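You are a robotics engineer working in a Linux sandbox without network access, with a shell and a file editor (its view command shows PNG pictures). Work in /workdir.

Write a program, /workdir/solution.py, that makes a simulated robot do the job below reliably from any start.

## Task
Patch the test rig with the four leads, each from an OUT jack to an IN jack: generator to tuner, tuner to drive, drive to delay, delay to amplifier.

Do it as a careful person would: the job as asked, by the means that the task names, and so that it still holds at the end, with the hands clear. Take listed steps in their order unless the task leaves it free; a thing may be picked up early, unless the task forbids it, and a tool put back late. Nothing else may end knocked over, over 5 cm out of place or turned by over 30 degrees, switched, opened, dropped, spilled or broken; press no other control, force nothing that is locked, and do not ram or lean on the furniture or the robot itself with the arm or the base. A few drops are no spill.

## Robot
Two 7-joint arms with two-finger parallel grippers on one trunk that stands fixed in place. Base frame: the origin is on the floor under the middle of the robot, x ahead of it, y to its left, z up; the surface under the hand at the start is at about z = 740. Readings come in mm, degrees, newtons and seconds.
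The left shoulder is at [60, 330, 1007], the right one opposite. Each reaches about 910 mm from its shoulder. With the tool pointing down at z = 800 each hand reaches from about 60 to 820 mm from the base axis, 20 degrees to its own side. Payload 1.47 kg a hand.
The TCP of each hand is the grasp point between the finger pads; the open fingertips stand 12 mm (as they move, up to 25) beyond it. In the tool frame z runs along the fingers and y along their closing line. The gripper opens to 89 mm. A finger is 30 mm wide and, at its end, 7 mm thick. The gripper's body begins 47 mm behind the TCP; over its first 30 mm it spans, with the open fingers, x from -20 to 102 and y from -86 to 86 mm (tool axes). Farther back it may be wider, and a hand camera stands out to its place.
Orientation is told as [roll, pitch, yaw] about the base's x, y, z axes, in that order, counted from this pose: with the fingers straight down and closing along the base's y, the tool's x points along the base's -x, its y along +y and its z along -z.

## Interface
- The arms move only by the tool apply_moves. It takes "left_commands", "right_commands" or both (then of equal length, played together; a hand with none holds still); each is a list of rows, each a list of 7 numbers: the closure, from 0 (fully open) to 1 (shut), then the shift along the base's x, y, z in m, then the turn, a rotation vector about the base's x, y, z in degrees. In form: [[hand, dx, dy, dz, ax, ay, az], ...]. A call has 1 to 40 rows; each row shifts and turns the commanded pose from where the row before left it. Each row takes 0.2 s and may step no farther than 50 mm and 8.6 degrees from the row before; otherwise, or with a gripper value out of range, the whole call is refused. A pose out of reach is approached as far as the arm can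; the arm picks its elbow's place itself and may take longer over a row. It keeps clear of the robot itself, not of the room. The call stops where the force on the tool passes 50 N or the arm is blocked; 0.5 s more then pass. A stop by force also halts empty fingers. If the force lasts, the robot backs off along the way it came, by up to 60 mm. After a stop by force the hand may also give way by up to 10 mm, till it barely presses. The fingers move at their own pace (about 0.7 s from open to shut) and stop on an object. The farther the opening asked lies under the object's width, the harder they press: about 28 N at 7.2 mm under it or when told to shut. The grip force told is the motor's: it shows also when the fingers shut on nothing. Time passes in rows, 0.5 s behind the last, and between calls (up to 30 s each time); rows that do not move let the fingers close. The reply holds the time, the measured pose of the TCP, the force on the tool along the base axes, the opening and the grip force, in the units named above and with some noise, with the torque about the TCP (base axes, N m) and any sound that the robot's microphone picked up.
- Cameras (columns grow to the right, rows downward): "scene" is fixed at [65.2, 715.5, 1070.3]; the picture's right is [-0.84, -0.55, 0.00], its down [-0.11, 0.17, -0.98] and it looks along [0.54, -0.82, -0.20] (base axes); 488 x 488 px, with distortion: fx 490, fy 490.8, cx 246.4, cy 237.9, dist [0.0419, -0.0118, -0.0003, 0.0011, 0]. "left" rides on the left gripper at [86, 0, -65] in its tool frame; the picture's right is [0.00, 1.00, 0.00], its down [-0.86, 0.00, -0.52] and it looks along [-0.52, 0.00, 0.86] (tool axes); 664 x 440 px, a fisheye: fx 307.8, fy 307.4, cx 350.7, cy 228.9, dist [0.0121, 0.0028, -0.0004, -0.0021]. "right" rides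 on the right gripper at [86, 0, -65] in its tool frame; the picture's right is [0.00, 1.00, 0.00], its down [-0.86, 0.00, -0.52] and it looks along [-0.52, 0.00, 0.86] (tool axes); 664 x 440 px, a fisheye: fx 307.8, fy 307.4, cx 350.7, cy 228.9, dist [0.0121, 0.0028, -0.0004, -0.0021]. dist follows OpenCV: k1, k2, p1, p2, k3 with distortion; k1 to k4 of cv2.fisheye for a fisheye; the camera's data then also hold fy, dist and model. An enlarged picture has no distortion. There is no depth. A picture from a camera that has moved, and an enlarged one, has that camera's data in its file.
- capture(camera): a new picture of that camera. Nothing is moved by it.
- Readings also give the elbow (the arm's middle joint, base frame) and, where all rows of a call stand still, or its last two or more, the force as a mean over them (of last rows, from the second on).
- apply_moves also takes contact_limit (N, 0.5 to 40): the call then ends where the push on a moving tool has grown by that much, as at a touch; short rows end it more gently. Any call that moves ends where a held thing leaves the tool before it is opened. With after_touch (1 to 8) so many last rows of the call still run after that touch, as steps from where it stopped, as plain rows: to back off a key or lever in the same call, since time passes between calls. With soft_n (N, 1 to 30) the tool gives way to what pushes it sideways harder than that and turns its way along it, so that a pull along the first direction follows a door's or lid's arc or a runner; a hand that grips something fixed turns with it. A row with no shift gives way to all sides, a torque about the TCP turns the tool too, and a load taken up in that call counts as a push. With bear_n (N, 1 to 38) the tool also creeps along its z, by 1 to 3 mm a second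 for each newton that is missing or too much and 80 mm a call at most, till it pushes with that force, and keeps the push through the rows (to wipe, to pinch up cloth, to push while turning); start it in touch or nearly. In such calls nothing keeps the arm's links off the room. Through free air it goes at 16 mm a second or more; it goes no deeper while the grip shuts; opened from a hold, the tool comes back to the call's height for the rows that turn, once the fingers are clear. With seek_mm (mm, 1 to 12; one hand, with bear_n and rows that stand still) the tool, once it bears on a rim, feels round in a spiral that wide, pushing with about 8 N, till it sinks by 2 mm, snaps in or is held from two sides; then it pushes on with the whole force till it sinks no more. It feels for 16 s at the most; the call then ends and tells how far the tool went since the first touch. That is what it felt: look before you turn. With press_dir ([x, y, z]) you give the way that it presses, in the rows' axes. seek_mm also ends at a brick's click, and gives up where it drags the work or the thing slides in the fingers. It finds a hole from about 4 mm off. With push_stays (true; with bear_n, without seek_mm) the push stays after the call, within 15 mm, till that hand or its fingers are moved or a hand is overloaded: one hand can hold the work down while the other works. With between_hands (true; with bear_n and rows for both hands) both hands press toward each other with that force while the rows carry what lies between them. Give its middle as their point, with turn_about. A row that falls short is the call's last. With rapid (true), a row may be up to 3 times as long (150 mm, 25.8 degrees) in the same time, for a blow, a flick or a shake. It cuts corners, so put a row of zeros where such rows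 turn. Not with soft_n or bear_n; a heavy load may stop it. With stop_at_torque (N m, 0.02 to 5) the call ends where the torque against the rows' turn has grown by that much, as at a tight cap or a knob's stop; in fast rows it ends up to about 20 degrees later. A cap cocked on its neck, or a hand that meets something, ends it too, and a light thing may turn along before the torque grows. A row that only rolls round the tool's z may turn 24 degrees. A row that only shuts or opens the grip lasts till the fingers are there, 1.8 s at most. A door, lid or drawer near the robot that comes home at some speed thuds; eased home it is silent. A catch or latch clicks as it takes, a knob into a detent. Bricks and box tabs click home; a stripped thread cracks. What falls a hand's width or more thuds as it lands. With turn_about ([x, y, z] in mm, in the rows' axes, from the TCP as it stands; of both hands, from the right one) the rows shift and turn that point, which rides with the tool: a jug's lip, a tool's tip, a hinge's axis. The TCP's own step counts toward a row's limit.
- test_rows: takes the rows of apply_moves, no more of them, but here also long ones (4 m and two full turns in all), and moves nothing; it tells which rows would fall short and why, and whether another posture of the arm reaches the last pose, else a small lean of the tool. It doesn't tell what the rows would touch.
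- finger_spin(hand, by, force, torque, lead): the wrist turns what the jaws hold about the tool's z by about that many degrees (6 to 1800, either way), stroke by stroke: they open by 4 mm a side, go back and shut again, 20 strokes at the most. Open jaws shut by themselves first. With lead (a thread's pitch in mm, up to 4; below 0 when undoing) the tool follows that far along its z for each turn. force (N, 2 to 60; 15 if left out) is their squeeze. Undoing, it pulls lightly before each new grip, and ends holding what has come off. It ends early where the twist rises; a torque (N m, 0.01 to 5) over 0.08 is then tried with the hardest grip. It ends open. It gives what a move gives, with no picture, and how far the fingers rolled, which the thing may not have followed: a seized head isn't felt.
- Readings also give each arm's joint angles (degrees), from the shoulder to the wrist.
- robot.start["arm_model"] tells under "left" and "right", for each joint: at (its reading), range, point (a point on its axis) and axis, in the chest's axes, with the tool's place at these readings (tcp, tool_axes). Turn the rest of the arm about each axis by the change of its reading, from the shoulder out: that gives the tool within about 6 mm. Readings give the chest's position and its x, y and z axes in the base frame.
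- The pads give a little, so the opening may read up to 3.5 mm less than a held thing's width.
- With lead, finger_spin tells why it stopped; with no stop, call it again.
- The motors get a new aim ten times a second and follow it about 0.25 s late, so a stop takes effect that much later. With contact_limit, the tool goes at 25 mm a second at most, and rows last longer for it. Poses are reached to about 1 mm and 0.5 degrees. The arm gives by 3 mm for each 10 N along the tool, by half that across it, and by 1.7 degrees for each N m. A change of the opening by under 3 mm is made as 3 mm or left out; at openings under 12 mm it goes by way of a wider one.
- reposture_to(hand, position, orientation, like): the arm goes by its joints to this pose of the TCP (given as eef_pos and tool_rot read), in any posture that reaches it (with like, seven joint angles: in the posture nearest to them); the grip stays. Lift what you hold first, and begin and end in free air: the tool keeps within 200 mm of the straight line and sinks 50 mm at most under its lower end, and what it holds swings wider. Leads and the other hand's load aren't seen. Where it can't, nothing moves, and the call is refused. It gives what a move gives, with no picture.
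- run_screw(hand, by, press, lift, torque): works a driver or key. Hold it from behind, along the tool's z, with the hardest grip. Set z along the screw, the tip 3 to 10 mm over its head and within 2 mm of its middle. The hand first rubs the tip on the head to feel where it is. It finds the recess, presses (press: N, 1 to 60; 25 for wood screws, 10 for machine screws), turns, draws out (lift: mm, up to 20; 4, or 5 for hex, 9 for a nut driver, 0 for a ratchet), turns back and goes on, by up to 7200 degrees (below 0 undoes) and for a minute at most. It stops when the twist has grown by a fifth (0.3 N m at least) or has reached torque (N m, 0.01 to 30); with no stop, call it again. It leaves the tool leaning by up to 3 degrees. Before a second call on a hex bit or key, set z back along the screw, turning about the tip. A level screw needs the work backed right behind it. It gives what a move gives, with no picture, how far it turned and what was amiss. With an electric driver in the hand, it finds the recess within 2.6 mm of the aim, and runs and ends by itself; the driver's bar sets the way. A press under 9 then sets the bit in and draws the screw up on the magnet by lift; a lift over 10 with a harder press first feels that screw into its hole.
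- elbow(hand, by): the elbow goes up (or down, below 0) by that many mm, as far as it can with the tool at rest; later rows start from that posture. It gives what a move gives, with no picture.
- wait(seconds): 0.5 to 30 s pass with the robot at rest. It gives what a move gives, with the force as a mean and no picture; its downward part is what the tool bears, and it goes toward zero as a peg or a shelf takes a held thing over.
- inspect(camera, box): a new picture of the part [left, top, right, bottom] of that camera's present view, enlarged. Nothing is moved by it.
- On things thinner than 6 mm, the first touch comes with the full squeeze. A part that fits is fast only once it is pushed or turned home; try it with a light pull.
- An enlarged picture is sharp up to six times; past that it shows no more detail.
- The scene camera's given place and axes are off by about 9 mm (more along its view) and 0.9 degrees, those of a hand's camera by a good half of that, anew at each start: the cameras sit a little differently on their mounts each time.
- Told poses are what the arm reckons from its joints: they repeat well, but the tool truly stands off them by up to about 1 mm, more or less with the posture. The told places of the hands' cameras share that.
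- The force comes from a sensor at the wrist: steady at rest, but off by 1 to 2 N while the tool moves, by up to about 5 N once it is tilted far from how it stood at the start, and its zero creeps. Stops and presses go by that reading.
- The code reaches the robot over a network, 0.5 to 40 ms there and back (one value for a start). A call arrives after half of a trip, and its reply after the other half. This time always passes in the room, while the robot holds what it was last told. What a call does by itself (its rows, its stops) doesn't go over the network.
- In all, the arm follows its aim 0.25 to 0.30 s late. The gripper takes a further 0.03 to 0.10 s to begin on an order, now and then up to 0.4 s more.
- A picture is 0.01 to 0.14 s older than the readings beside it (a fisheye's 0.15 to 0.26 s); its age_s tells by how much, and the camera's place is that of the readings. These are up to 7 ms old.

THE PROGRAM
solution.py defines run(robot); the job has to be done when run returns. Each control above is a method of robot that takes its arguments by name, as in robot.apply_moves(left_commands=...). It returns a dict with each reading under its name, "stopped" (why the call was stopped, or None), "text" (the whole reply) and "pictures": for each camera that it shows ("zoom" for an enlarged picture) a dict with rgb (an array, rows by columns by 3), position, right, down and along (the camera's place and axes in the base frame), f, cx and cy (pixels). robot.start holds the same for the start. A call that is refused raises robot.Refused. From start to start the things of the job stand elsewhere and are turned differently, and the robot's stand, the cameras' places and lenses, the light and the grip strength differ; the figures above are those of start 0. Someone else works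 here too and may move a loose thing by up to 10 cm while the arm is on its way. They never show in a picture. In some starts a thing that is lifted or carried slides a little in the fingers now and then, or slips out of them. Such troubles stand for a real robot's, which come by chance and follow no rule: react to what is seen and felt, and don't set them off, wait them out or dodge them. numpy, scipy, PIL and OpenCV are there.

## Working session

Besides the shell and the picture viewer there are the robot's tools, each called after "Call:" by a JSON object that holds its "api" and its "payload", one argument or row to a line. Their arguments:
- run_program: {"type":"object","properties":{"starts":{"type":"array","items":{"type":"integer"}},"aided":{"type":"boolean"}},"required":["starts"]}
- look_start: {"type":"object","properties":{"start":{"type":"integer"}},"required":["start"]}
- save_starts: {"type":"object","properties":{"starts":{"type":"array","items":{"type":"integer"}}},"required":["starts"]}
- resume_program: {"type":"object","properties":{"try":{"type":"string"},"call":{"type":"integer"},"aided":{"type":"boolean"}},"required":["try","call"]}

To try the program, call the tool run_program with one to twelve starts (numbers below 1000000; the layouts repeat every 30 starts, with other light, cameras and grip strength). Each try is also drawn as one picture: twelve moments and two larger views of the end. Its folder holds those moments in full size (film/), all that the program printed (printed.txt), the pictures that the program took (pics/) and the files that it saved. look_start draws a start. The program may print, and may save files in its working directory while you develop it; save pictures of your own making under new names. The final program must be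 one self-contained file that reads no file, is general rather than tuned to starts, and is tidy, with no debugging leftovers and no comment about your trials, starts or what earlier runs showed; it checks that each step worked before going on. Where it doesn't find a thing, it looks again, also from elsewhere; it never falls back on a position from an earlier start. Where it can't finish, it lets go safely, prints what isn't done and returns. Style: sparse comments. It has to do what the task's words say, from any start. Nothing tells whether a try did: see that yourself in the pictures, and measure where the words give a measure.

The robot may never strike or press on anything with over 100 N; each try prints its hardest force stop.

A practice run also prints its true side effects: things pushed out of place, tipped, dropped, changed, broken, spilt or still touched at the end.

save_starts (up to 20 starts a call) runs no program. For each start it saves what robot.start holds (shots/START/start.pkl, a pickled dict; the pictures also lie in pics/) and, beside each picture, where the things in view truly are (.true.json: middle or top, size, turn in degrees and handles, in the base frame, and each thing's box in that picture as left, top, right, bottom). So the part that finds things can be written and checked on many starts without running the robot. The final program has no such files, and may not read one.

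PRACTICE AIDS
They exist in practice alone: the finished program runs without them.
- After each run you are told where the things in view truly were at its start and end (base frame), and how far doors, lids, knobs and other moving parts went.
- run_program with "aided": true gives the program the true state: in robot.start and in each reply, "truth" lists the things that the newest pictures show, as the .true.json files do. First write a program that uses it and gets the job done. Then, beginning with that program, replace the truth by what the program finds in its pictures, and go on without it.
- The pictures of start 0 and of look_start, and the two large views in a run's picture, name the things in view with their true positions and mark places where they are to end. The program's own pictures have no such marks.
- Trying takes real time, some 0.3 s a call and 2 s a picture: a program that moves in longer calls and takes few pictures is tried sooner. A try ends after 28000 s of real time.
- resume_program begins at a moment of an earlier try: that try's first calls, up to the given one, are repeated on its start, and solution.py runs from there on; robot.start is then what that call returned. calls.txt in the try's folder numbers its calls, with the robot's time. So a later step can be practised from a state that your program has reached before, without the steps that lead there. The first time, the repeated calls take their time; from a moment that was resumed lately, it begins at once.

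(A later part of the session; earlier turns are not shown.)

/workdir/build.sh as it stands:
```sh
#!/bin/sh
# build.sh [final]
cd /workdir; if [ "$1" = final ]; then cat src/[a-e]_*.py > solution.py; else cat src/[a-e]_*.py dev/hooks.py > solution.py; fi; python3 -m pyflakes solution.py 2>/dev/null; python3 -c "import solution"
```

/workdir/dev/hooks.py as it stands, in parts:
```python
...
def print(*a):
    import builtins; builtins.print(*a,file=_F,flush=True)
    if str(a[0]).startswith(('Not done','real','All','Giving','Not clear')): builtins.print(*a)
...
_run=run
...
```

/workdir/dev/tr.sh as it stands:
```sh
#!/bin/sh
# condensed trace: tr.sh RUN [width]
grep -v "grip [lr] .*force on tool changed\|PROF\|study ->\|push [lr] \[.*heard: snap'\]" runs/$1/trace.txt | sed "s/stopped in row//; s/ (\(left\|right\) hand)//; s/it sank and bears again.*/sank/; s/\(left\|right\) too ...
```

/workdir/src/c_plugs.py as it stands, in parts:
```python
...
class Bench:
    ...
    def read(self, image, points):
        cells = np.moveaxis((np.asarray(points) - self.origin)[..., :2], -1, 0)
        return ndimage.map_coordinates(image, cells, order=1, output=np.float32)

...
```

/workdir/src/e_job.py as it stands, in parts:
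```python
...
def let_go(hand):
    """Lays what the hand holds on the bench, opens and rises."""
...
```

Call:
{"api": "run_program", "payload": {
  "starts": [32,41,43,44,46,47],
  "aided": true
}}

```text
start 32: the program crashed; ended at 54 s after 37 calls; force stops 0; side effects: none; picture: runs/019_start32/film.png
truly, at the start (base frame, mm): red patch lead middle [491.0, 61.0, 743.0]; red plug middle [604.0, 108.0, 747.0], turned -84.0 degrees; red plug middle [612.0, 38.0, 747.0], turned -84.0 degrees; yellow patch lead middle [507.0, -101.0, 743.0]; yellow plug middle [616.0, -43.0, 747.0], turned -78.0 degrees; yellow plug middle [630.0, -112.0, 747.0], turned -78.0 degrees; green patch lead middle [479.0, -200.0, 743.0]; green plug middle [598.0, -166.0, 747.0], turned -90.0 degrees; green plug middle [598.0, -236.0, 747.0], turned -90.0 degrees; purple patch lead middle [424.0, -370.0, 743.0]; purple plug middle [506.0, -277.0, 747.0], turned -57.0 degrees; purple plug middle [543.0, -336.0, 747.0], turned -57.0 degrees; cedar brace middle [520.0, 241.0, 745.0], turned 0.0 degrees; cedar brace middle [520.0, 283.0, 745.0], turned 0.0 degrees; cedar brace middle [600.0, 241.0, 745.0], turned 0.0 degrees; cedar brace middle [600.0, 283.0, 745.0], turned 0.0 degrees
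truly, at the end (base frame, mm): red patch lead middle [491.0, 61.0, 743.0]; red plug middle [604.0, 108.0, 747.0], turned -84.0 degrees; red plug middle [612.0, 38.0, 747.0], turned -84.0 degrees; yellow patch lead middle [507.0, -101.0, 743.0]; yellow plug middle [616.0, -43.0, 747.0], turned -78.0 degrees; yellow plug middle [630.0, -112.0, 747.0], turned -78.0 degrees; green patch lead middle [479.0, -200.0, 743.0]; green plug middle [598.0, -166.0, 747.0], turned -90.0 degrees; green plug middle [598.0, -236.0, 747.0], turned -90.0 degrees; purple patch lead middle [424.0, -370.0, 743.0]; purple plug middle [506.0, -277.0, 747.0], turned -57.0 degrees; purple plug middle [543.0, -336.0, 747.0], turned -57.0 degrees; finger brace middle [520.0, 365.0, 746.0], turned 0.0 degrees; finger brace middle [520.0, 405.0, 746.0], turned 0.0 degrees; finger brace middle [520.0, 325.0, 746.0], turned 0.0 degrees; finger brace middle [600.0, 365.0, 746.0], turned 0.0 degrees
Not done: generator to tuner, tuner to drive, drive to delay, delay to amplifier
real 52 calls 37
Traceback (most recent call last):
  File "solution.py", line 1233, in run
    try: _run(SPY[0])
         ~~~~^^^^^^^^
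  File "solution.py", line 1135, in run
    Patcher(hands, links).work()
    ~~~~~~~~~~~~~~~~~~~~~~~~~~^^
  File "solution.py", line 1109, in work
    self.step()
    ~~~~~~~~~^^
  File "solution.py", line 1094, in step
    return self.connect(plug, jack, loose[plug])
           ~~~~~~~~~~~~^^^^^^^^^^^^^^^^^^^^^^^^^
  File "solution.py", line 1067, in connect
    grasp = self.plug_grasp(self.use(hand), plug, jack)
  File "solution.py", line 947, in plug_grasp
    and hand.reaches([grasp.pose(CLEAR_HEIGHT - BENCH), spare, (home, (0, grasp.pitch, hand.rig.yaw))])):
        ~~~~~~~~~~~~^^^^^^^^^^^^^^^^^^^^^^^^^^^^^^^^^^^^^^^^^^^^^^^^^^^^^^^^^^^^^^^^^^^^^^^^^^^^^^^^^^^
  File "solution.py", line 222, in reaches
    return len(rows) <= 40 and "fall short" not in self.robot.test_rows(**{f"{self.name}_commands": rows})["text"]
                                                   ~~~~~~~~~~~~~~~~~~~~^^^^^^^^^^^^^^^^^^^^^^^^^^^^^^^^^^^
  File "solution.py", line 1172, in g
    elif k=='test_rows': s.n-=0; s.t=getattr(s,'t',0)+1
                                     ~~~~~~~~~~~~~~~~^~
TypeError: unsupported operand type(s) for +: 'function' and 'int'

start 41: the program crashed; ended at 53 s after 37 calls; force stops 0; side effects: none; picture: runs/019_start41/film.png
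truly, at the start (base frame, mm): red patch lead middle [453.0, 194.0, 743.0]; red plug middle [566.0, 243.0, 747.0], turned -83.0 degrees; red plug middle [575.0, 173.0, 747.0], turned -83.0 degrees; yellow patch lead middle [513.0, 36.0, 743.0]; yellow plug middle [636.0, 50.0, 747.0], turned -100.0 degrees; yellow plug middle [624.0, -19.0, 747.0], turned -100.0 degrees; green patch lead middle [487.0, -132.0, 743.0]; green plug middle [602.0, -87.0, 747.0], turned -85.0 degrees; green plug middle [608.0, -156.0, 747.0], turned -85.0 degrees; purple patch lead middle [509.0, -292.0, 743.0]; purple plug middle [624.0, -248.0, 747.0], turned -85.0 degrees; purple plug middle [629.0, -317.0, 747.0], turned -85.0 degrees; cedar brace middle [520.0, 341.0, 745.0], turned 0.0 degrees; cedar brace middle [520.0, 383.0, 745.0], turned 0.0 degrees; cedar brace middle [600.0, 341.0, 745.0], turned 0.0 degrees; finger brace middle [520.0, 425.0, 746.0], turned 0.0 degrees
truly, at the end (base frame, mm): red patch lead middle [453.0, 194.0, 743.0]; red plug middle [566.0, 243.0, 747.0], turned -83.0 degrees; red plug middle [575.0, 173.0, 747.0], turned -83.0 degrees; yellow patch lead middle [513.0, 36.0, 743.0]; yellow plug middle [636.0, 50.0, 747.0], turned -100.0 degrees; yellow plug middle [624.0, -19.0, 747.0], turned -100.0 degrees; green patch lead middle [487.0, -132.0, 743.0]; green plug middle [602.0, -87.0, 747.0], turned -85.0 degrees; green plug middle [608.0, -156.0, 747.0], turned -85.0 degrees; purple patch lead middle [509.0, -292.0, 743.0]; purple plug middle [624.0, -248.0, 747.0], turned -85.0 degrees; purple plug middle [629.0, -317.0, 747.0], turned -85.0 degrees; cedar brace middle [520.0, 383.0, 745.0], turned 0.0 degrees; cedar brace middle [520.0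, 341.0, 745.0], turned 0.0 degrees; finger brace middle [520.0, 425.0, 746.0], turned 0.0 degrees; finger brace middle [520.0, 465.0, 746.0], turned 0.0 degrees
Not done: generator to tuner, tuner to drive, drive to delay, delay to amplifier
real 54 calls 37
Traceback (most recent call last):
  File "solution.py", line 1233, in run
    try: _run(SPY[0])
         ~~~~^^^^^^^^
  File "solution.py", line 1135, in run
    Patcher(hands, links).work()
    ~~~~~~~~~~~~~~~~~~~~~~~~~~^^
  File "solution.py", line 1109, in work
    self.step()
    ~~~~~~~~~^^
  File "solution.py", line 1094, in step
    return self.connect(plug, jack, loose[plug])
           ~~~~~~~~~~~~^^^^^^^^^^^^^^^^^^^^^^^^^
  File "solution.py", line 1067, in connect
    grasp = self.plug_grasp(self.use(hand), plug, jack)
  File "solution.py", line 947, in plug_grasp
    and hand.reaches([grasp.pose(CLEAR_HEIGHT - BENCH), spare, (home, (0, grasp.pitch, hand.rig.yaw))])):
        ~~~~~~~~~~~~^^^^^^^^^^^^^^^^^^^^^^^^^^^^^^^^^^^^^^^^^^^^^^^^^^^^^^^^^^^^^^^^^^^^^^^^^^^^^^^^^^^
  File "solution.py", line 222, in reaches
    return len(rows) <= 40 and "fall short" not in self.robot.test_rows(**{f"{self.name}_commands": rows})["text"]
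                                                   ~~~~~~~~~~~~~~~~~~~~^^^^^^^^^^^^^^^^^^^^^^^^^^^^^^^^^^^
  File "solution.py", line 1172, in g
    elif k=='test_rows': s.n-=0; s.t=getattr(s,'t',0)+1
                                     ~~~~~~~~~~~~~~~~^~
TypeError: unsupported operand type(s) for +: 'function' and 'int'

start 43: the program crashed; ended at 57 s after 38 calls; force stops 0; side effects: none; picture: runs/019_start43/film.png
truly, at the start (base frame, mm): red patch lead middle [466.0, 175.0, 743.0]; red plug middle [565.0, 249.0, 747.0], turned -70.0 degrees; red plug middle [589.0, 183.0, 747.0], turned -70.0 degrees; yellow patch lead middle [468.0, 19.0, 743.0]; yellow plug middle [587.0, 54.0, 747.0], turned -90.0 degrees; yellow plug middle [587.0, -16.0, 747.0], turned -90.0 degrees; green patch lead middle [465.0, -113.0, 743.0]; green plug middle [574.0, -55.0, 747.0], turned -79.0 degrees; green plug middle [588.0, -124.0, 747.0], turned -79.0 degrees; purple patch lead middle [501.0, -265.0, 743.0]; purple plug middle [621.0, -235.0, 747.0], turned -92.0 degrees; purple plug middle [618.0, -305.0, 747.0], turned -92.0 degrees; cedar brace middle [520.0, 341.0, 745.0], turned 0.0 degrees; cedar brace middle [520.0, 383.0, 745.0], turned 0.0 degrees; cedar brace middle [600.0, 341.0, 745.0], turned 0.0 degrees; finger brace middle [520.0, 425.0, 746.0], turned 0.0 degrees
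truly, at the end (base frame, mm): red patch lead middle [466.0, 175.0, 743.0]; red plug middle [565.0, 249.0, 747.0], turned -70.0 degrees; red plug middle [589.0, 183.0, 747.0], turned -70.0 degrees; yellow patch lead middle [468.0, 19.0, 743.0]; yellow plug middle [587.0, 54.0, 747.0], turned -90.0 degrees; yellow plug middle [587.0, -16.0, 747.0], turned -90.0 degrees; green patch lead middle [465.0, -113.0, 743.0]; green plug middle [574.0, -55.0, 747.0], turned -79.0 degrees; green plug middle [588.0, -124.0, 747.0], turned -79.0 degrees; purple patch lead middle [501.0, -265.0, 743.0]; purple plug middle [621.0, -235.0, 747.0], turned -92.0 degrees; purple plug middle [618.0, -305.0, 747.0], turned -92.0 degrees; cedar brace middle [520.0, 383.0, 745.0], turned 0.0 degrees; cedar brace middle [520.0, 341.0, 745.0], turned 0.0 degrees; finger brace middle [520.0, 425.0, 746.0], turned 0.0 degrees; finger brace middle [520.0, 465.0, 746.0], turned 0.0 degrees
Not done: generator to tuner, tuner to drive, drive to delay, delay to amplifier
real 54 calls 38
Traceback (most recent call last):
  File "solution.py", line 1233, in run
    try: _run(SPY[0])
         ~~~~^^^^^^^^
  File "solution.py", line 1135, in run
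    Patcher(hands, links).work()
    ~~~~~~~~~~~~~~~~~~~~~~~~~~^^
  File "solution.py", line 1109, in work
    self.step()
    ~~~~~~~~~^^
  File "solution.py", line 1094, in step
    return self.connect(plug, jack, loose[plug])
           ~~~~~~~~~~~~^^^^^^^^^^^^^^^^^^^^^^^^^
  File "solution.py", line 1067, in connect
    grasp = self.plug_grasp(self.use(hand), plug, jack)
  File "solution.py", line 947, in plug_grasp
    and hand.reaches([grasp.pose(CLEAR_HEIGHT - BENCH), spare, (home, (0, grasp.pitch, hand.rig.yaw))])):
        ~~~~~~~~~~~~^^^^^^^^^^^^^^^^^^^^^^^^^^^^^^^^^^^^^^^^^^^^^^^^^^^^^^^^^^^^^^^^^^^^^^^^^^^^^^^^^^^
  File "solution.py", line 222, in reaches
    return len(rows) <= 40 and "fall short" not in self.robot.test_rows(**{f"{self.name}_commands": rows})["text"]
                                                   ~~~~~~~~~~~~~~~~~~~~^^^^^^^^^^^^^^^^^^^^^^^^^^^^^^^^^^^
  File "solution.py", line 1172, in g
    elif k=='test_rows': s.n-=0; s.t=getattr(s,'t',0)+1
                                     ~~~~~~~~~~~~~~~~^~
TypeError: unsupported operand type(s) for +: 'function' and 'int'

start 44: the program crashed; ended at 54 s after 37 calls; force stops 0; side effects: none; picture: runs/019_start44/film.png
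truly, at the start (base frame, mm): red patch lead middle [485.0, 157.0, 745.0]; red plug middle [596.0, 216.0, 747.0], turned -79.0 degrees; red plug middle [606.0, 145.0, 747.0], turned -79.0 degrees; yellow patch lead middle [505.0, 65.0, 744.0]; yellow plug middle [629.0, 66.0, 747.0], turned -104.0 degrees; yellow plug middle [610.0, -1.0, 747.0], turned -106.0 degrees; green patch lead middle [465.0, -73.0, 743.0]; green plug middle [587.0, -58.0, 747.0], turned -99.0 degrees; green plug middle [576.0, -127.0, 747.0], turned -99.0 degrees; purple patch lead middle [479.0, -203.0, 743.0]; purple plug middle [600.0, -181.0, 747.0], turned -96.0 degrees; purple plug middle [593.0, -251.0, 747.0], turned -96.0 degrees; cedar brace middle [520.0, 341.0, 745.0], turned 0.0 degrees; cedar brace middle [520.0, 383.0, 745.0], turned 0.0 degrees; cedar brace middle [600.0, 341.0, 745.0], turned 0.0 degrees; finger brace middle [520.0, 425.0, 746.0], turned 0.0 degrees
truly, at the end (base frame, mm): red patch lead middle [485.0, 157.0, 745.0]; red plug middle [596.0, 216.0, 747.0], turned -79.0 degrees; red plug middle [606.0, 145.0, 747.0], turned -79.0 degrees; yellow patch lead middle [505.0, 65.0, 744.0]; yellow plug middle [629.0, 66.0, 747.0], turned -104.0 degrees; yellow plug middle [610.0, -1.0, 747.0], turned -106.0 degrees; green patch lead middle [465.0, -73.0, 743.0]; green plug middle [587.0, -58.0, 747.0], turned -99.0 degrees; green plug middle [576.0, -127.0, 747.0], turned -99.0 degrees; purple patch lead middle [479.0, -203.0, 743.0]; purple plug middle [600.0, -181.0, 747.0], turned -96.0 degrees; purple plug middle [593.0, -251.0, 747.0], turned -96.0 degrees; cedar brace middle [520.0, 383.0, 745.0], turned 0.0 degrees; cedar brace middle [520.0,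 341.0, 745.0], turned 0.0 degrees; finger brace middle [520.0, 425.0, 746.0], turned 0.0 degrees; finger brace middle [520.0, 465.0, 746.0], turned 0.0 degrees
Not done: generator to tuner, tuner to drive, drive to delay, delay to amplifier
real 55 calls 37
Traceback (most recent call last):
  File "solution.py", line 1233, in run
    try: _run(SPY[0])
         ~~~~^^^^^^^^
  File "solution.py", line 1135, in run
    Patcher(hands, links).work()
    ~~~~~~~~~~~~~~~~~~~~~~~~~~^^
  File "solution.py", line 1109, in work
    self.step()
    ~~~~~~~~~^^
  File "solution.py", line 1094, in step
    return self.connect(plug, jack, loose[plug])
           ~~~~~~~~~~~~^^^^^^^^^^^^^^^^^^^^^^^^^
  File "solution.py", line 1067, in connect
    grasp = self.plug_grasp(self.use(hand), plug, jack)
  File "solution.py", line 947, in plug_grasp
    and hand.reaches([grasp.pose(CLEAR_HEIGHT - BENCH), spare, (home, (0, grasp.pitch, hand.rig.yaw))])):
        ~~~~~~~~~~~~^^^^^^^^^^^^^^^^^^^^^^^^^^^^^^^^^^^^^^^^^^^^^^^^^^^^^^^^^^^^^^^^^^^^^^^^^^^^^^^^^^^
  File "solution.py", line 222, in reaches
    return len(rows) <= 40 and "fall short" not in self.robot.test_rows(**{f"{self.name}_commands": rows})["text"]
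                                                   ~~~~~~~~~~~~~~~~~~~~^^^^^^^^^^^^^^^^^^^^^^^^^^^^^^^^^^^
  File "solution.py", line 1172, in g
    elif k=='test_rows': s.n-=0; s.t=getattr(s,'t',0)+1
                                     ~~~~~~~~~~~~~~~~^~
TypeError: unsupported operand type(s) for +: 'function' and 'int'

start 46: the program crashed; ended at 53 s after 37 calls; force stops 0; side effects: none; picture: runs/019_start46/film.png
truly, at the start (base frame, mm): red patch lead middle [505.0, 210.0, 743.0]; red plug middle [615.0, 265.0, 747.0], turned -80.0 degrees; red plug middle [627.0, 196.0, 747.0], turned -79.0 degrees; yellow patch lead middle [477.0, 128.0, 745.0]; yellow plug middle [600.0, 139.0, 747.0], turned -97.0 degrees; yellow plug middle [587.0, 75.0, 747.0], turned -102.0 degrees; green patch lead middle [464.0, -6.0, 743.0]; green plug middle [587.0, 3.0, 747.0], turned -103.0 degrees; green plug middle [572.0, -66.0, 747.0], turned -103.0 degrees; purple patch lead middle [510.0, -213.0, 743.0]; purple plug middle [598.0, -126.0, 747.0], turned -62.0 degrees; purple plug middle [631.0, -187.0, 747.0], turned -62.0 degrees; cedar brace middle [520.0, 391.0, 745.0], turned 0.0 degrees; cedar brace middle [520.0, 433.0, 745.0], turned 0.0 degrees; cedar brace middle [600.0, 391.0, 745.0], turned 0.0 degrees
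truly, at the end (base frame, mm): red patch lead middle [505.0, 210.0, 743.0]; red plug middle [615.0, 265.0, 747.0], turned -80.0 degrees; red plug middle [627.0, 196.0, 747.0], turned -79.0 degrees; yellow patch lead middle [477.0, 128.0, 745.0]; yellow plug middle [600.0, 139.0, 747.0], turned -97.0 degrees; yellow plug middle [587.0, 75.0, 747.0], turned -102.0 degrees; green patch lead middle [464.0, -6.0, 743.0]; green plug middle [587.0, 3.0, 747.0], turned -103.0 degrees; green plug middle [572.0, -66.0, 747.0], turned -103.0 degrees; purple patch lead middle [510.0, -213.0, 743.0]; purple plug middle [598.0, -126.0, 747.0], turned -62.0 degrees; purple plug middle [631.0, -187.0, 747.0], turned -62.0 degrees; cedar brace middle [520.0, 391.0, 745.0], turned 0.0 degrees; cedar brace middle [520.0, 433.0, 745.0], turned 0.0 degrees; finger brace middle [520.0, 475.0, 746.0], turned 0.0 degrees; cedar brace middle [600.0, 391.0, 745.0], turned 0.0 degrees
Not done: generator to tuner, tuner to drive, drive to delay, delay to amplifier
real 55 calls 37
Traceback (most recent call last):
  File "solution.py", line 1233, in run
    try: _run(SPY[0])
         ~~~~^^^^^^^^
  File "solution.py", line 1135, in run
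    Patcher(hands, links).work()
    ~~~~~~~~~~~~~~~~~~~~~~~~~~^^
  File "solution.py", line 1109, in work
    self.step()
    ~~~~~~~~~^^
  File "solution.py", line 1094, in step
    return self.connect(plug, jack, loose[plug])
           ~~~~~~~~~~~~^^^^^^^^^^^^^^^^^^^^^^^^^
  File "solution.py", line 1067, in connect
    grasp = self.plug_grasp(self.use(hand), plug, jack)
  File "solution.py", line 947, in plug_grasp
    and hand.reaches([grasp.pose(CLEAR_HEIGHT - BENCH), spare, (home, (0, grasp.pitch, hand.rig.yaw))])):
        ~~~~~~~~~~~~^^^^^^^^^^^^^^^^^^^^^^^^^^^^^^^^^^^^^^^^^^^^^^^^^^^^^^^^^^^^^^^^^^^^^^^^^^^^^^^^^^^
  File "solution.py", line 222, in reaches
    return len(rows) <= 40 and "fall short" not in self.robot.test_rows(**{f"{self.name}_commands": rows})["text"]
                                                   ~~~~~~~~~~~~~~~~~~~~^^^^^^^^^^^^^^^^^^^^^^^^^^^^^^^^^^^
  File "solution.py", line 1172, in g
    elif k=='test_rows': s.n-=0; s.t=getattr(s,'t',0)+1
                                     ~~~~~~~~~~~~~~~~^~
TypeError: unsupported operand type(s) for +: 'function' and 'int'

start 47: the program crashed; ended at 53 s after 37 calls; force stops 0; side effects: none; picture: runs/019_start47/film.png
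truly, at the start (base frame, mm): red patch lead middle [501.0, 194.0, 743.0]; red plug middle [624.0, 201.0, 747.0], turned -103.0 degrees; red plug middle [608.0, 133.0, 747.0], turned -103.0 degrees; yellow patch lead middle [489.0, 49.0, 743.0]; yellow plug middle [612.0, 61.0, 747.0], turned -101.0 degrees; yellow plug middle [598.0, -8.0, 747.0], turned -101.0 degrees; green patch lead middle [494.0, -115.0, 743.0]; green plug middle [610.0, -74.0, 747.0], turned -86.0 degrees; green plug middle [615.0, -144.0, 747.0], turned -87.0 degrees; purple patch lead middle [489.0, -213.0, 743.0]; purple plug middle [608.0, -179.0, 747.0], turned -91.0 degrees; purple plug middle [606.0, -249.0, 747.0], turned -91.0 degrees; cedar brace middle [520.0, 341.0, 745.0], turned 0.0 degrees; cedar brace middle [520.0, 383.0, 745.0], turned 0.0 degrees; cedar brace middle [600.0, 341.0, 745.0], turned 0.0 degrees; finger brace middle [520.0, 425.0, 746.0], turned 0.0 degrees
truly, at the end (base frame, mm): red patch lead middle [501.0, 194.0, 743.0]; red plug middle [624.0, 201.0, 747.0], turned -103.0 degrees; red plug middle [608.0, 133.0, 747.0], turned -103.0 degrees; yellow patch lead middle [489.0, 49.0, 743.0]; yellow plug middle [612.0, 61.0, 747.0], turned -101.0 degrees; yellow plug middle [598.0, -8.0, 747.0], turned -101.0 degrees; green patch lead middle [494.0, -115.0, 743.0]; green plug middle [610.0, -74.0, 747.0], turned -86.0 degrees; green plug middle [615.0, -144.0, 747.0], turned -87.0 degrees; purple patch lead middle [489.0, -213.0, 743.0]; purple plug middle [608.0, -179.0, 747.0], turned -91.0 degrees; purple plug middle [606.0, -249.0, 747.0], turned -91.0 degrees; cedar brace middle [520.0, 383.0, 745.0], turned 0.0 degrees; cedar brace middle [520.0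, 341.0, 745.0], turned 0.0 degrees; finger brace middle [520.0, 425.0, 746.0], turned 0.0 degrees; finger brace middle [520.0, 465.0, 746.0], turned 0.0 degrees
Not done: generator to tuner, tuner to drive, drive to delay, delay to amplifier
real 54 calls 37
Traceback (most recent call last):
  File "solution.py", line 1233, in run
    try: _run(SPY[0])
         ~~~~^^^^^^^^
  File "solution.py", line 1135, in run
    Patcher(hands, links).work()
    ~~~~~~~~~~~~~~~~~~~~~~~~~~^^
  File "solution.py", line 1109, in work
    self.step()
    ~~~~~~~~~^^
  File "solution.py", line 1094, in step
    return self.connect(plug, jack, loose[plug])
           ~~~~~~~~~~~~^^^^^^^^^^^^^^^^^^^^^^^^^
  File "solution.py", line 1067, in connect
    grasp = self.plug_grasp(self.use(hand), plug, jack)
  File "solution.py", line 947, in plug_grasp
    and hand.reaches([grasp.pose(CLEAR_HEIGHT - BENCH), spare, (home, (0, grasp.pitch, hand.rig.yaw))])):
        ~~~~~~~~~~~~^^^^^^^^^^^^^^^^^^^^^^^^^^^^^^^^^^^^^^^^^^^^^^^^^^^^^^^^^^^^^^^^^^^^^^^^^^^^^^^^^^^
  File "solution.py", line 222, in reaches
    return len(rows) <= 40 and "fall short" not in self.robot.test_rows(**{f"{self.name}_commands": rows})["text"]
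                                                   ~~~~~~~~~~~~~~~~~~~~^^^^^^^^^^^^^^^^^^^^^^^^^^^^^^^^^^^
  File "solution.py", line 1172, in g
    elif k=='test_rows': s.n-=0; s.t=getattr(s,'t',0)+1
                                     ~~~~~~~~~~~~~~~~^~
TypeError: unsupported operand type(s) for +: 'function' and 'int'
```

```bash
cd /workdir && python3 - <<'EOF'
p='dev/hooks.py'; s=open(p).read()
s=s.replace("elif k=='test_rows': s.n-=0; s.t=getattr(s,'t',0)+1\n            else:","elif k!='test_rows':")
s=s.replace("    try: _run(SPY[0])\n","    try: _run(SPY[0])\n    except Exception as e: print('Giving up CRASH',repr(e)[:150]); print(traceback.format_exc())\n")
open(p,'w').write(s)
EOF
./build.sh; rm -rf runs/019_* runs/016_start34/pics runs/016_start33/pics; cat > dev/sum.sh <<'EOF'
#!/bin/sh
# notable events of the runs with this prefix
for d in /workdir/runs/$1_*; do r=$(basename $d); echo "== $r"; sh /workdir/dev/tr.sh $r ${2:-160} | grep -v "nominal\|overview ->\|choose ->\|gap [lr] .* -> -\?[012]\.\|depth .* snap \|^real\|^All\|reposture\|let_go.*TOUCH" | uniq | head -${3:-14}; done
EOF
```

```text
(no output)
```

Call:
{"api": "run_program", "payload": {
  "starts": [32,41,43,44,46,47],
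  "aided": true
}}

```text
start 32: the program ran to its end; ended at 913 s after 538 calls; force stops 0; side effects: none; picture: runs/020_start32/film.png
truly, at the start (base frame, mm): red patch lead middle [491.0, 61.0, 743.0]; red plug middle [604.0, 108.0, 747.0], turned -84.0 degrees; red plug middle [612.0, 38.0, 747.0], turned -84.0 degrees; yellow patch lead middle [507.0, -101.0, 743.0]; yellow plug middle [616.0, -43.0, 747.0], turned -78.0 degrees; yellow plug middle [630.0, -112.0, 747.0], turned -78.0 degrees; green patch lead middle [479.0, -200.0, 743.0]; green plug middle [598.0, -166.0, 747.0], turned -90.0 degrees; green plug middle [598.0, -236.0, 747.0], turned -90.0 degrees; purple patch lead middle [424.0, -370.0, 743.0]; purple plug middle [506.0, -277.0, 747.0], turned -57.0 degrees; purple plug middle [543.0, -336.0, 747.0], turned -57.0 degrees; cedar brace middle [520.0, 241.0, 745.0], turned 0.0 degrees; cedar brace middle [520.0, 283.0, 745.0], turned 0.0 degrees; cedar brace middle [600.0, 241.0, 745.0], turned 0.0 degrees; cedar brace middle [600.0, 283.0, 745.0], turned 0.0 degrees
truly, at the end (base frame, mm): red patch lead middle [585.0, 20.0, 768.0]; red plug middle [692.0, 120.0, 788.0], turned -90.0 degrees; red plug middle [692.0, -78.0, 788.0], turned -90.0 degrees; yellow patch lead middle [580.0, -45.0, 764.0]; yellow plug middle [692.0, 30.0, 788.0], turned -90.0 degrees; yellow plug middle [692.0, -118.0, 788.0], turned -90.0 degrees; green patch lead middle [581.0, -96.0, 768.0]; green plug middle [692.0, -10.0, 788.0], turned -90.0 degrees; green plug middle [692.0, -186.0, 788.0], turned -90.0 degrees; purple patch lead middle [577.0, -266.0, 765.0]; purple plug middle [692.0, -226.0, 788.0], turned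 -90.0 degrees; purple plug middle [692.0, -308.0, 788.0], turned -90.0 degrees; finger brace middle [520.0, 365.0, 746.0], turned 0.0 degrees; finger brace middle [520.0, 405.0, 746.0], turned 0.0 degrees; finger brace middle [520.0, 325.0, 746.0], turned 0.0 degrees; cedar brace middle [520.0, 283.0, 745.0], turned 0.0 degrees
All four leads are patched.
real 1029 calls 538

start 41: the program ran to its end; ended at 750 s after 450 calls; force stops 0; side effects: none; picture: runs/020_start41/film.png
truly, at the start (base frame, mm): red patch lead middle [453.0, 194.0, 743.0]; red plug middle [566.0, 243.0, 747.0], turned -83.0 degrees; red plug middle [575.0, 173.0, 747.0], turned -83.0 degrees; yellow patch lead middle [513.0, 36.0, 743.0]; yellow plug middle [636.0, 50.0, 747.0], turned -100.0 degrees; yellow plug middle [624.0, -19.0, 747.0], turned -100.0 degrees; green patch lead middle [487.0, -132.0, 743.0]; green plug middle [602.0, -87.0, 747.0], turned -85.0 degrees; green plug middle [608.0, -156.0, 747.0], turned -85.0 degrees; purple patch lead middle [509.0, -292.0, 743.0]; purple plug middle [624.0, -248.0, 747.0], turned -85.0 degrees; purple plug middle [629.0, -317.0, 747.0], turned -85.0 degrees; cedar brace middle [520.0, 341.0, 745.0], turned 0.0 degrees; cedar brace middle [520.0, 383.0, 745.0], turned 0.0 degrees; cedar brace middle [600.0, 341.0, 745.0], turned 0.0 degrees; finger brace middle [520.0, 425.0, 746.0], turned 0.0 degrees
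truly, at the end (base frame, mm): red patch lead middle [585.0, 120.0, 768.0]; red plug middle [692.0, 220.0, 788.0], turned -90.0 degrees; red plug middle [692.0, 22.0, 788.0], turned -90.0 degrees; yellow patch lead middle [580.0, 57.0, 764.0]; yellow plug middle [692.0, 130.0, 788.0], turned -90.0 degrees; yellow plug middle [692.0, -18.0, 788.0], turned -90.0 degrees; green patch lead middle [581.0, 4.0, 769.0]; green plug middle [692.0, 90.0, 788.0], turned -90.0 degrees; green plug middle [692.0, -86.0, 788.0], turned -90.0 degrees; purple patch lead middle [577.0, -165.0, 765.0]; purple plug middle [692.0, -126.0, 788.0], turned -90.0 degrees; purple plug middle [692.0, -208.0, 788.0], turned -90.0 degrees; cedar brace middle [520.0, 383.0, 745.0], turned 0.0 degrees; cedar brace middle [520.0, 341.0, 745.0], turned 0.0 degrees; finger brace middle [520.0, 425.0, 746.0], turned 0.0 degrees; finger brace middle [520.0, 465.0, 746.0], turned 0.0 degrees
All four leads are patched.
real 854 calls 450

start 43: the program ran to its end; ended at 749 s after 452 calls; force stops 0; side effects: none; picture: runs/020_start43/film.png
truly, at the start (base frame, mm): red patch lead middle [466.0, 175.0, 743.0]; red plug middle [565.0, 249.0, 747.0], turned -70.0 degrees; red plug middle [589.0, 183.0, 747.0], turned -70.0 degrees; yellow patch lead middle [468.0, 19.0, 743.0]; yellow plug middle [587.0, 54.0, 747.0], turned -90.0 degrees; yellow plug middle [587.0, -16.0, 747.0], turned -90.0 degrees; green patch lead middle [465.0, -113.0, 743.0]; green plug middle [574.0, -55.0, 747.0], turned -79.0 degrees; green plug middle [588.0, -124.0, 747.0], turned -79.0 degrees; purple patch lead middle [501.0, -265.0, 743.0]; purple plug middle [621.0, -235.0,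 747.0], turned -92.0 degrees; purple plug middle [618.0, -305.0, 747.0], turned -92.0 degrees; cedar brace middle [520.0, 341.0, 745.0], turned 0.0 degrees; cedar brace middle [520.0, 383.0, 745.0], turned 0.0 degrees; cedar brace middle [600.0, 341.0, 745.0], turned 0.0 degrees; finger brace middle [520.0, 425.0, 746.0], turned 0.0 degrees
truly, at the end (base frame, mm): red patch lead middle [585.0, 120.0, 768.0]; red plug middle [692.0, 220.0, 788.0], turned -90.0 degrees; red plug middle [692.0, 22.0, 788.0], turned -90.0 degrees; yellow patch lead middle [580.0, 55.0, 764.0]; yellow plug middle [692.0, 130.0, 788.0], turned -90.0 degrees; yellow plug middle [692.0, -18.0, 788.0], turned -90.0 degrees; green patch lead middle [581.0, 4.0, 769.0]; green plug middle [692.0, 90.0, 788.0], turned -90.0 degrees; green plug middle [692.0, -86.0, 788.0], turned -90.0 degrees; purple patch lead middle [577.0, -165.0, 765.0]; purple plug middle [692.0, -126.0, 788.0], turned -90.0 degrees; purple plug middle [692.0, -208.0, 788.0], turned -90.0 degrees; cedar brace middle [520.0, 383.0, 745.0], turned 0.0 degrees; cedar brace middle [520.0, 341.0, 745.0], turned 0.0 degrees; finger brace middle [520.0, 425.0, 746.0], turned 0.0 degrees; finger brace middle [520.0, 465.0, 746.0], turned 0.0 degrees
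All four leads are patched.
real 854 calls 452

start 44: the program ran to its end; ended at 1326 s after 789 calls; force stops 0; side effects: none; picture: runs/020_start44/film.png
truly, at the start (base frame, mm): red patch lead middle [485.0, 157.0, 745.0]; red plug middle [596.0, 216.0, 747.0], turned -79.0 degrees; red plug middle [606.0, 145.0, 747.0], turned -79.0 degrees; yellow patch lead middle [505.0, 65.0, 744.0]; yellow plug middle [629.0, 66.0, 747.0], turned -104.0 degrees; yellow plug middle [610.0, -1.0, 747.0], turned -106.0 degrees; green patch lead middle [465.0, -73.0, 743.0]; green plug middle [587.0, -58.0, 747.0], turned -99.0 degrees; green plug middle [576.0, -127.0, 747.0], turned -99.0 degrees; purple patch lead middle [479.0, -203.0, 743.0]; purple plug middle [600.0, -181.0, 747.0], turned -96.0 degrees; purple plug middle [593.0, -251.0, 747.0], turned -96.0 degrees; cedar brace middle [520.0, 341.0, 745.0], turned 0.0 degrees; cedar brace middle [520.0, 383.0, 745.0], turned 0.0 degrees; cedar brace middle [600.0, 341.0, 745.0], turned 0.0 degrees; finger brace middle [520.0, 425.0, 746.0], turned 0.0 degrees
truly, at the end (base frame, mm): red patch lead middle [585.0, 123.0, 767.0]; red plug middle [692.0, 220.0, 788.0], turned -90.0 degrees; red plug middle [692.0, 22.0, 788.0], turned -89.0 degrees; yellow patch lead middle [589.0, 75.0, 761.0]; yellow plug middle [692.0, 130.0, 788.0], turned -90.0 degrees; yellow plug middle [692.0, -18.0, 788.0], turned -90.0 degrees; green patch lead middle [583.0, 1.0, 764.0]; green plug middle [692.0, 90.0, 788.0], turned -90.0 degrees; green plug middle [692.0, -86.0, 788.0], turned -90.0 degrees; purple patch lead middle [577.0, -165.0, 765.0]; purple plug middle [692.0, -126.0,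 788.0], turned -90.0 degrees; purple plug middle [692.0, -208.0, 788.0], turned -90.0 degrees; cedar brace middle [520.0, 383.0, 745.0], turned 0.0 degrees; cedar brace middle [520.0, 341.0, 745.0], turned 0.0 degrees; finger brace middle [520.0, 425.0, 746.0], turned 0.0 degrees; finger brace middle [520.0, 465.0, 746.0], turned 0.0 degrees
All four leads are patched.
real 1455 calls 789

start 46: the program ran to its end; ended at 800 s after 483 calls; force stops 0; side effects: none; picture: runs/020_start46/film.png
truly, at the start (base frame, mm): red patch lead middle [505.0, 210.0, 743.0]; red plug middle [615.0, 265.0, 747.0], turned -80.0 degrees; red plug middle [627.0, 196.0, 747.0], turned -79.0 degrees; yellow patch lead middle [477.0, 128.0, 745.0]; yellow plug middle [600.0, 139.0, 747.0], turned -97.0 degrees; yellow plug middle [587.0, 75.0, 747.0], turned -102.0 degrees; green patch lead middle [464.0, -6.0, 743.0]; green plug middle [587.0, 3.0, 747.0], turned -103.0 degrees; green plug middle [572.0, -66.0, 747.0], turned -103.0 degrees; purple patch lead middle [510.0, -213.0, 743.0]; purple plug middle [598.0, -126.0, 747.0], turned -62.0 degrees; purple plug middle [631.0, -187.0, 747.0], turned -62.0 degrees; cedar brace middle [520.0, 391.0, 745.0], turned 0.0 degrees; cedar brace middle [520.0, 433.0, 745.0], turned 0.0 degrees; cedar brace middle [600.0, 391.0, 745.0], turned 0.0 degrees
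truly, at the end (base frame, mm): red patch lead middle [584.0, 171.0, 772.0]; red plug middle [692.0, 270.0, 788.0], turned -90.0 degrees; red plug middle [692.0, 72.0, 788.0], turned -89.0 degrees; yellow patch lead middle [583.0, 122.0, 768.0]; yellow plug middle [692.0, 180.0, 788.0], turned -90.0 degrees; yellow plug middle [692.0, 32.0, 788.0], turned -90.0 degrees; green patch lead middle [582.0, 53.0, 767.0]; green plug middle [692.0, 140.0, 788.0], turned -90.0 degrees; green plug middle [692.0, -36.0, 788.0], turned -90.0 degrees; purple patch lead middle [577.0, -116.0, 765.0]; purple plug middle [692.0, -76.0, 788.0], turned -90.0 degrees; purple plug middle [692.0, -158.0, 788.0], turned -90.0 degrees; cedar brace middle [520.0, 391.0, 745.0], turned 0.0 degrees; cedar brace middle [520.0, 433.0, 745.0], turned 0.0 degrees; finger brace middle [520.0, 475.0, 746.0], turned 0.0 degrees; cedar brace middle [600.0, 391.0, 745.0], turned 0.0 degrees
All four leads are patched.
real 962 calls 483

start 47: the program ran to its end; ended at 782 s after 464 calls; force stops 0; side effects: none; picture: runs/020_start47/film.png
truly, at the start (base frame, mm): red patch lead middle [501.0, 194.0, 743.0]; red plug middle [624.0, 201.0, 747.0], turned -103.0 degrees; red plug middle [608.0, 133.0, 747.0], turned -103.0 degrees; yellow patch lead middle [489.0, 49.0, 743.0]; yellow plug middle [612.0, 61.0, 747.0], turned -101.0 degrees; yellow plug middle [598.0, -8.0, 747.0], turned -101.0 degrees; green patch lead middle [494.0, -115.0, 743.0]; green plug middle [610.0, -74.0, 747.0], turned -86.0 degrees; green plug middle [615.0, -144.0, 747.0], turned -87.0 degrees; purple patch lead middle [489.0, -213.0, 743.0]; purple plug middle [608.0, -179.0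, 747.0], turned -91.0 degrees; purple plug middle [606.0, -249.0, 747.0], turned -91.0 degrees; cedar brace middle [520.0, 341.0, 745.0], turned 0.0 degrees; cedar brace middle [520.0, 383.0, 745.0], turned 0.0 degrees; cedar brace middle [600.0, 341.0, 745.0], turned 0.0 degrees; finger brace middle [520.0, 425.0, 746.0], turned 0.0 degrees
truly, at the end (base frame, mm): red patch lead middle [585.0, 121.0, 767.0]; red plug middle [692.0, 220.0, 788.0], turned -90.0 degrees; red plug middle [692.0, 22.0, 788.0], turned -90.0 degrees; yellow patch lead middle [580.0, 55.0, 764.0]; yellow plug middle [692.0, 130.0, 788.0], turned -90.0 degrees; yellow plug middle [692.0, -18.0, 788.0], turned -90.0 degrees; green patch lead middle [581.0, 3.0, 768.0]; green plug middle [692.0, 90.0, 788.0], turned -90.0 degrees; green plug middle [692.0, -86.0, 788.0], turned -90.0 degrees; purple patch lead middle [577.0, -166.0, 765.0]; purple plug middle [692.0, -126.0, 788.0], turned -90.0 degrees; purple plug middle [692.0, -208.0, 788.0], turned -90.0 degrees; cedar brace middle [520.0, 383.0, 745.0], turned 0.0 degrees; cedar brace middle [520.0, 341.0, 745.0], turned 0.0 degrees; finger brace middle [520.0, 425.0, 746.0], turned 0.0 degrees; finger brace middle [520.0, 465.0, 746.0], turned 0.0 degrees
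All four leads are patched.
real 889 calls 464
```

```bash
cd /workdir && ls && sh dev/sum.sh 020 | head -150
```

```text
build.sh
dev
pics
runs
shots
solution.py
src
start0
trace.txt
== 020_start32
 [49] insert r [648.2 -77.5 808.5] [-0.2 -9.8 -0.2] F [-0.3 0.1 0. ] w 14.0 [' 11: TOUCH
[289] carry r yellow[615.1 -42.7]y12 along -4 G[611.2 -43.6]y12o20 lift 0.0 to G[622.1 -7.5]y12o0
[411] carry r green[ 596.2 -223.5]y-57 along -28 G[ 580.9 -200.1]y-57o20 lift 4.8 to G[ 601.5 -161.4]y-30o0
Trying again: something is under the fingers
[427] carry r green[ 603.4 -226.]y-58 along -28 G[ 588.6 -202.2]y-58o20 lift 4.8 to G[ 601.5 -163.9]y-30o0
Trying again: something is under the fingers
[443] carry r green[ 605.2 -223.4]y-58 along -24 G[ 592.6 -203.1]y-58o20 lift 4.8 to G[ 605. -163.3]y-30o0
Trying again: something is under the fingers
[459] carry r green[ 608.7 -220.1]y-57 along -32 G[ 591.4 -193.2]y-57o20 lift 0.0 to G[ 598. -168.]y-30o0
== 020_start41
== 020_start43
== 020_start44
Trying again: the left hand did not get to [632. 220. 808.]: out of reach
[413] carry l red[641.4 112.7]y5 along -12 G[629.4 111.7]y5o20 lift 4.8 to G[612.8 27.7]y5o0
Trying again: something is under the fingers
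[442] carry l red[644.2 106.2]y-2 along -12 G[632.2 106.7]y-2o20 lift 0.0 to G[612.8 34.8]y-2o0
Trying again: something is under the fingers
[457] carry l red[644.6 105.8]y-3 along -16 G[628.6 106.8]y-3o20 lift 0.0 to G[608.8 21.8]y-0o0
Trying again: something is under the fingers
[472] carry l red[645.5 106.3]y-3 along -20 G[625.5 107.3]y-3o20 lift 0.0 to G[604.8 34.3]y-0o0
Trying again: something is under the fingers
[487] carry l red[644. 106.1]y-3 along -4 G[640. 106.3]y-3o20 lift 4.8 to G[620.8 34.3]y-3o0
Trying again: something is under the fingers
[502] carry l red[644.1 106.2]y-3 along 0 G[644.1 106.2]y-3o20 lift 0.0 to G[624.8 22.2]y-3o0
Trying again: something is under the fingers
[517] carry l red[643.9 106.1]y-3 along -32 G[612. 107.8]y-3o20 lift 0.0 to G[592.8 35.8]y-3o0
== 020_start46
[387] carry l red[634.5 188.5]y-10 along -12 G[622.7 190.6]y-10o20 lift 4.8 to G[610.2 70.6]y-10o0
Trying again: something is under the fingers
[402] carry l red[634.4 188.5]y-10 along -16 G[618.6 191.3]y-10o20 lift 4.8 to G[606.1 227.2]y-10o0
== 020_start47
[187] carry l yellow[613.3 63.9]y9 along -8 G[605.4 62.7]y9o20 lift 0.0 to G[616.5 86.6]y9o0
```

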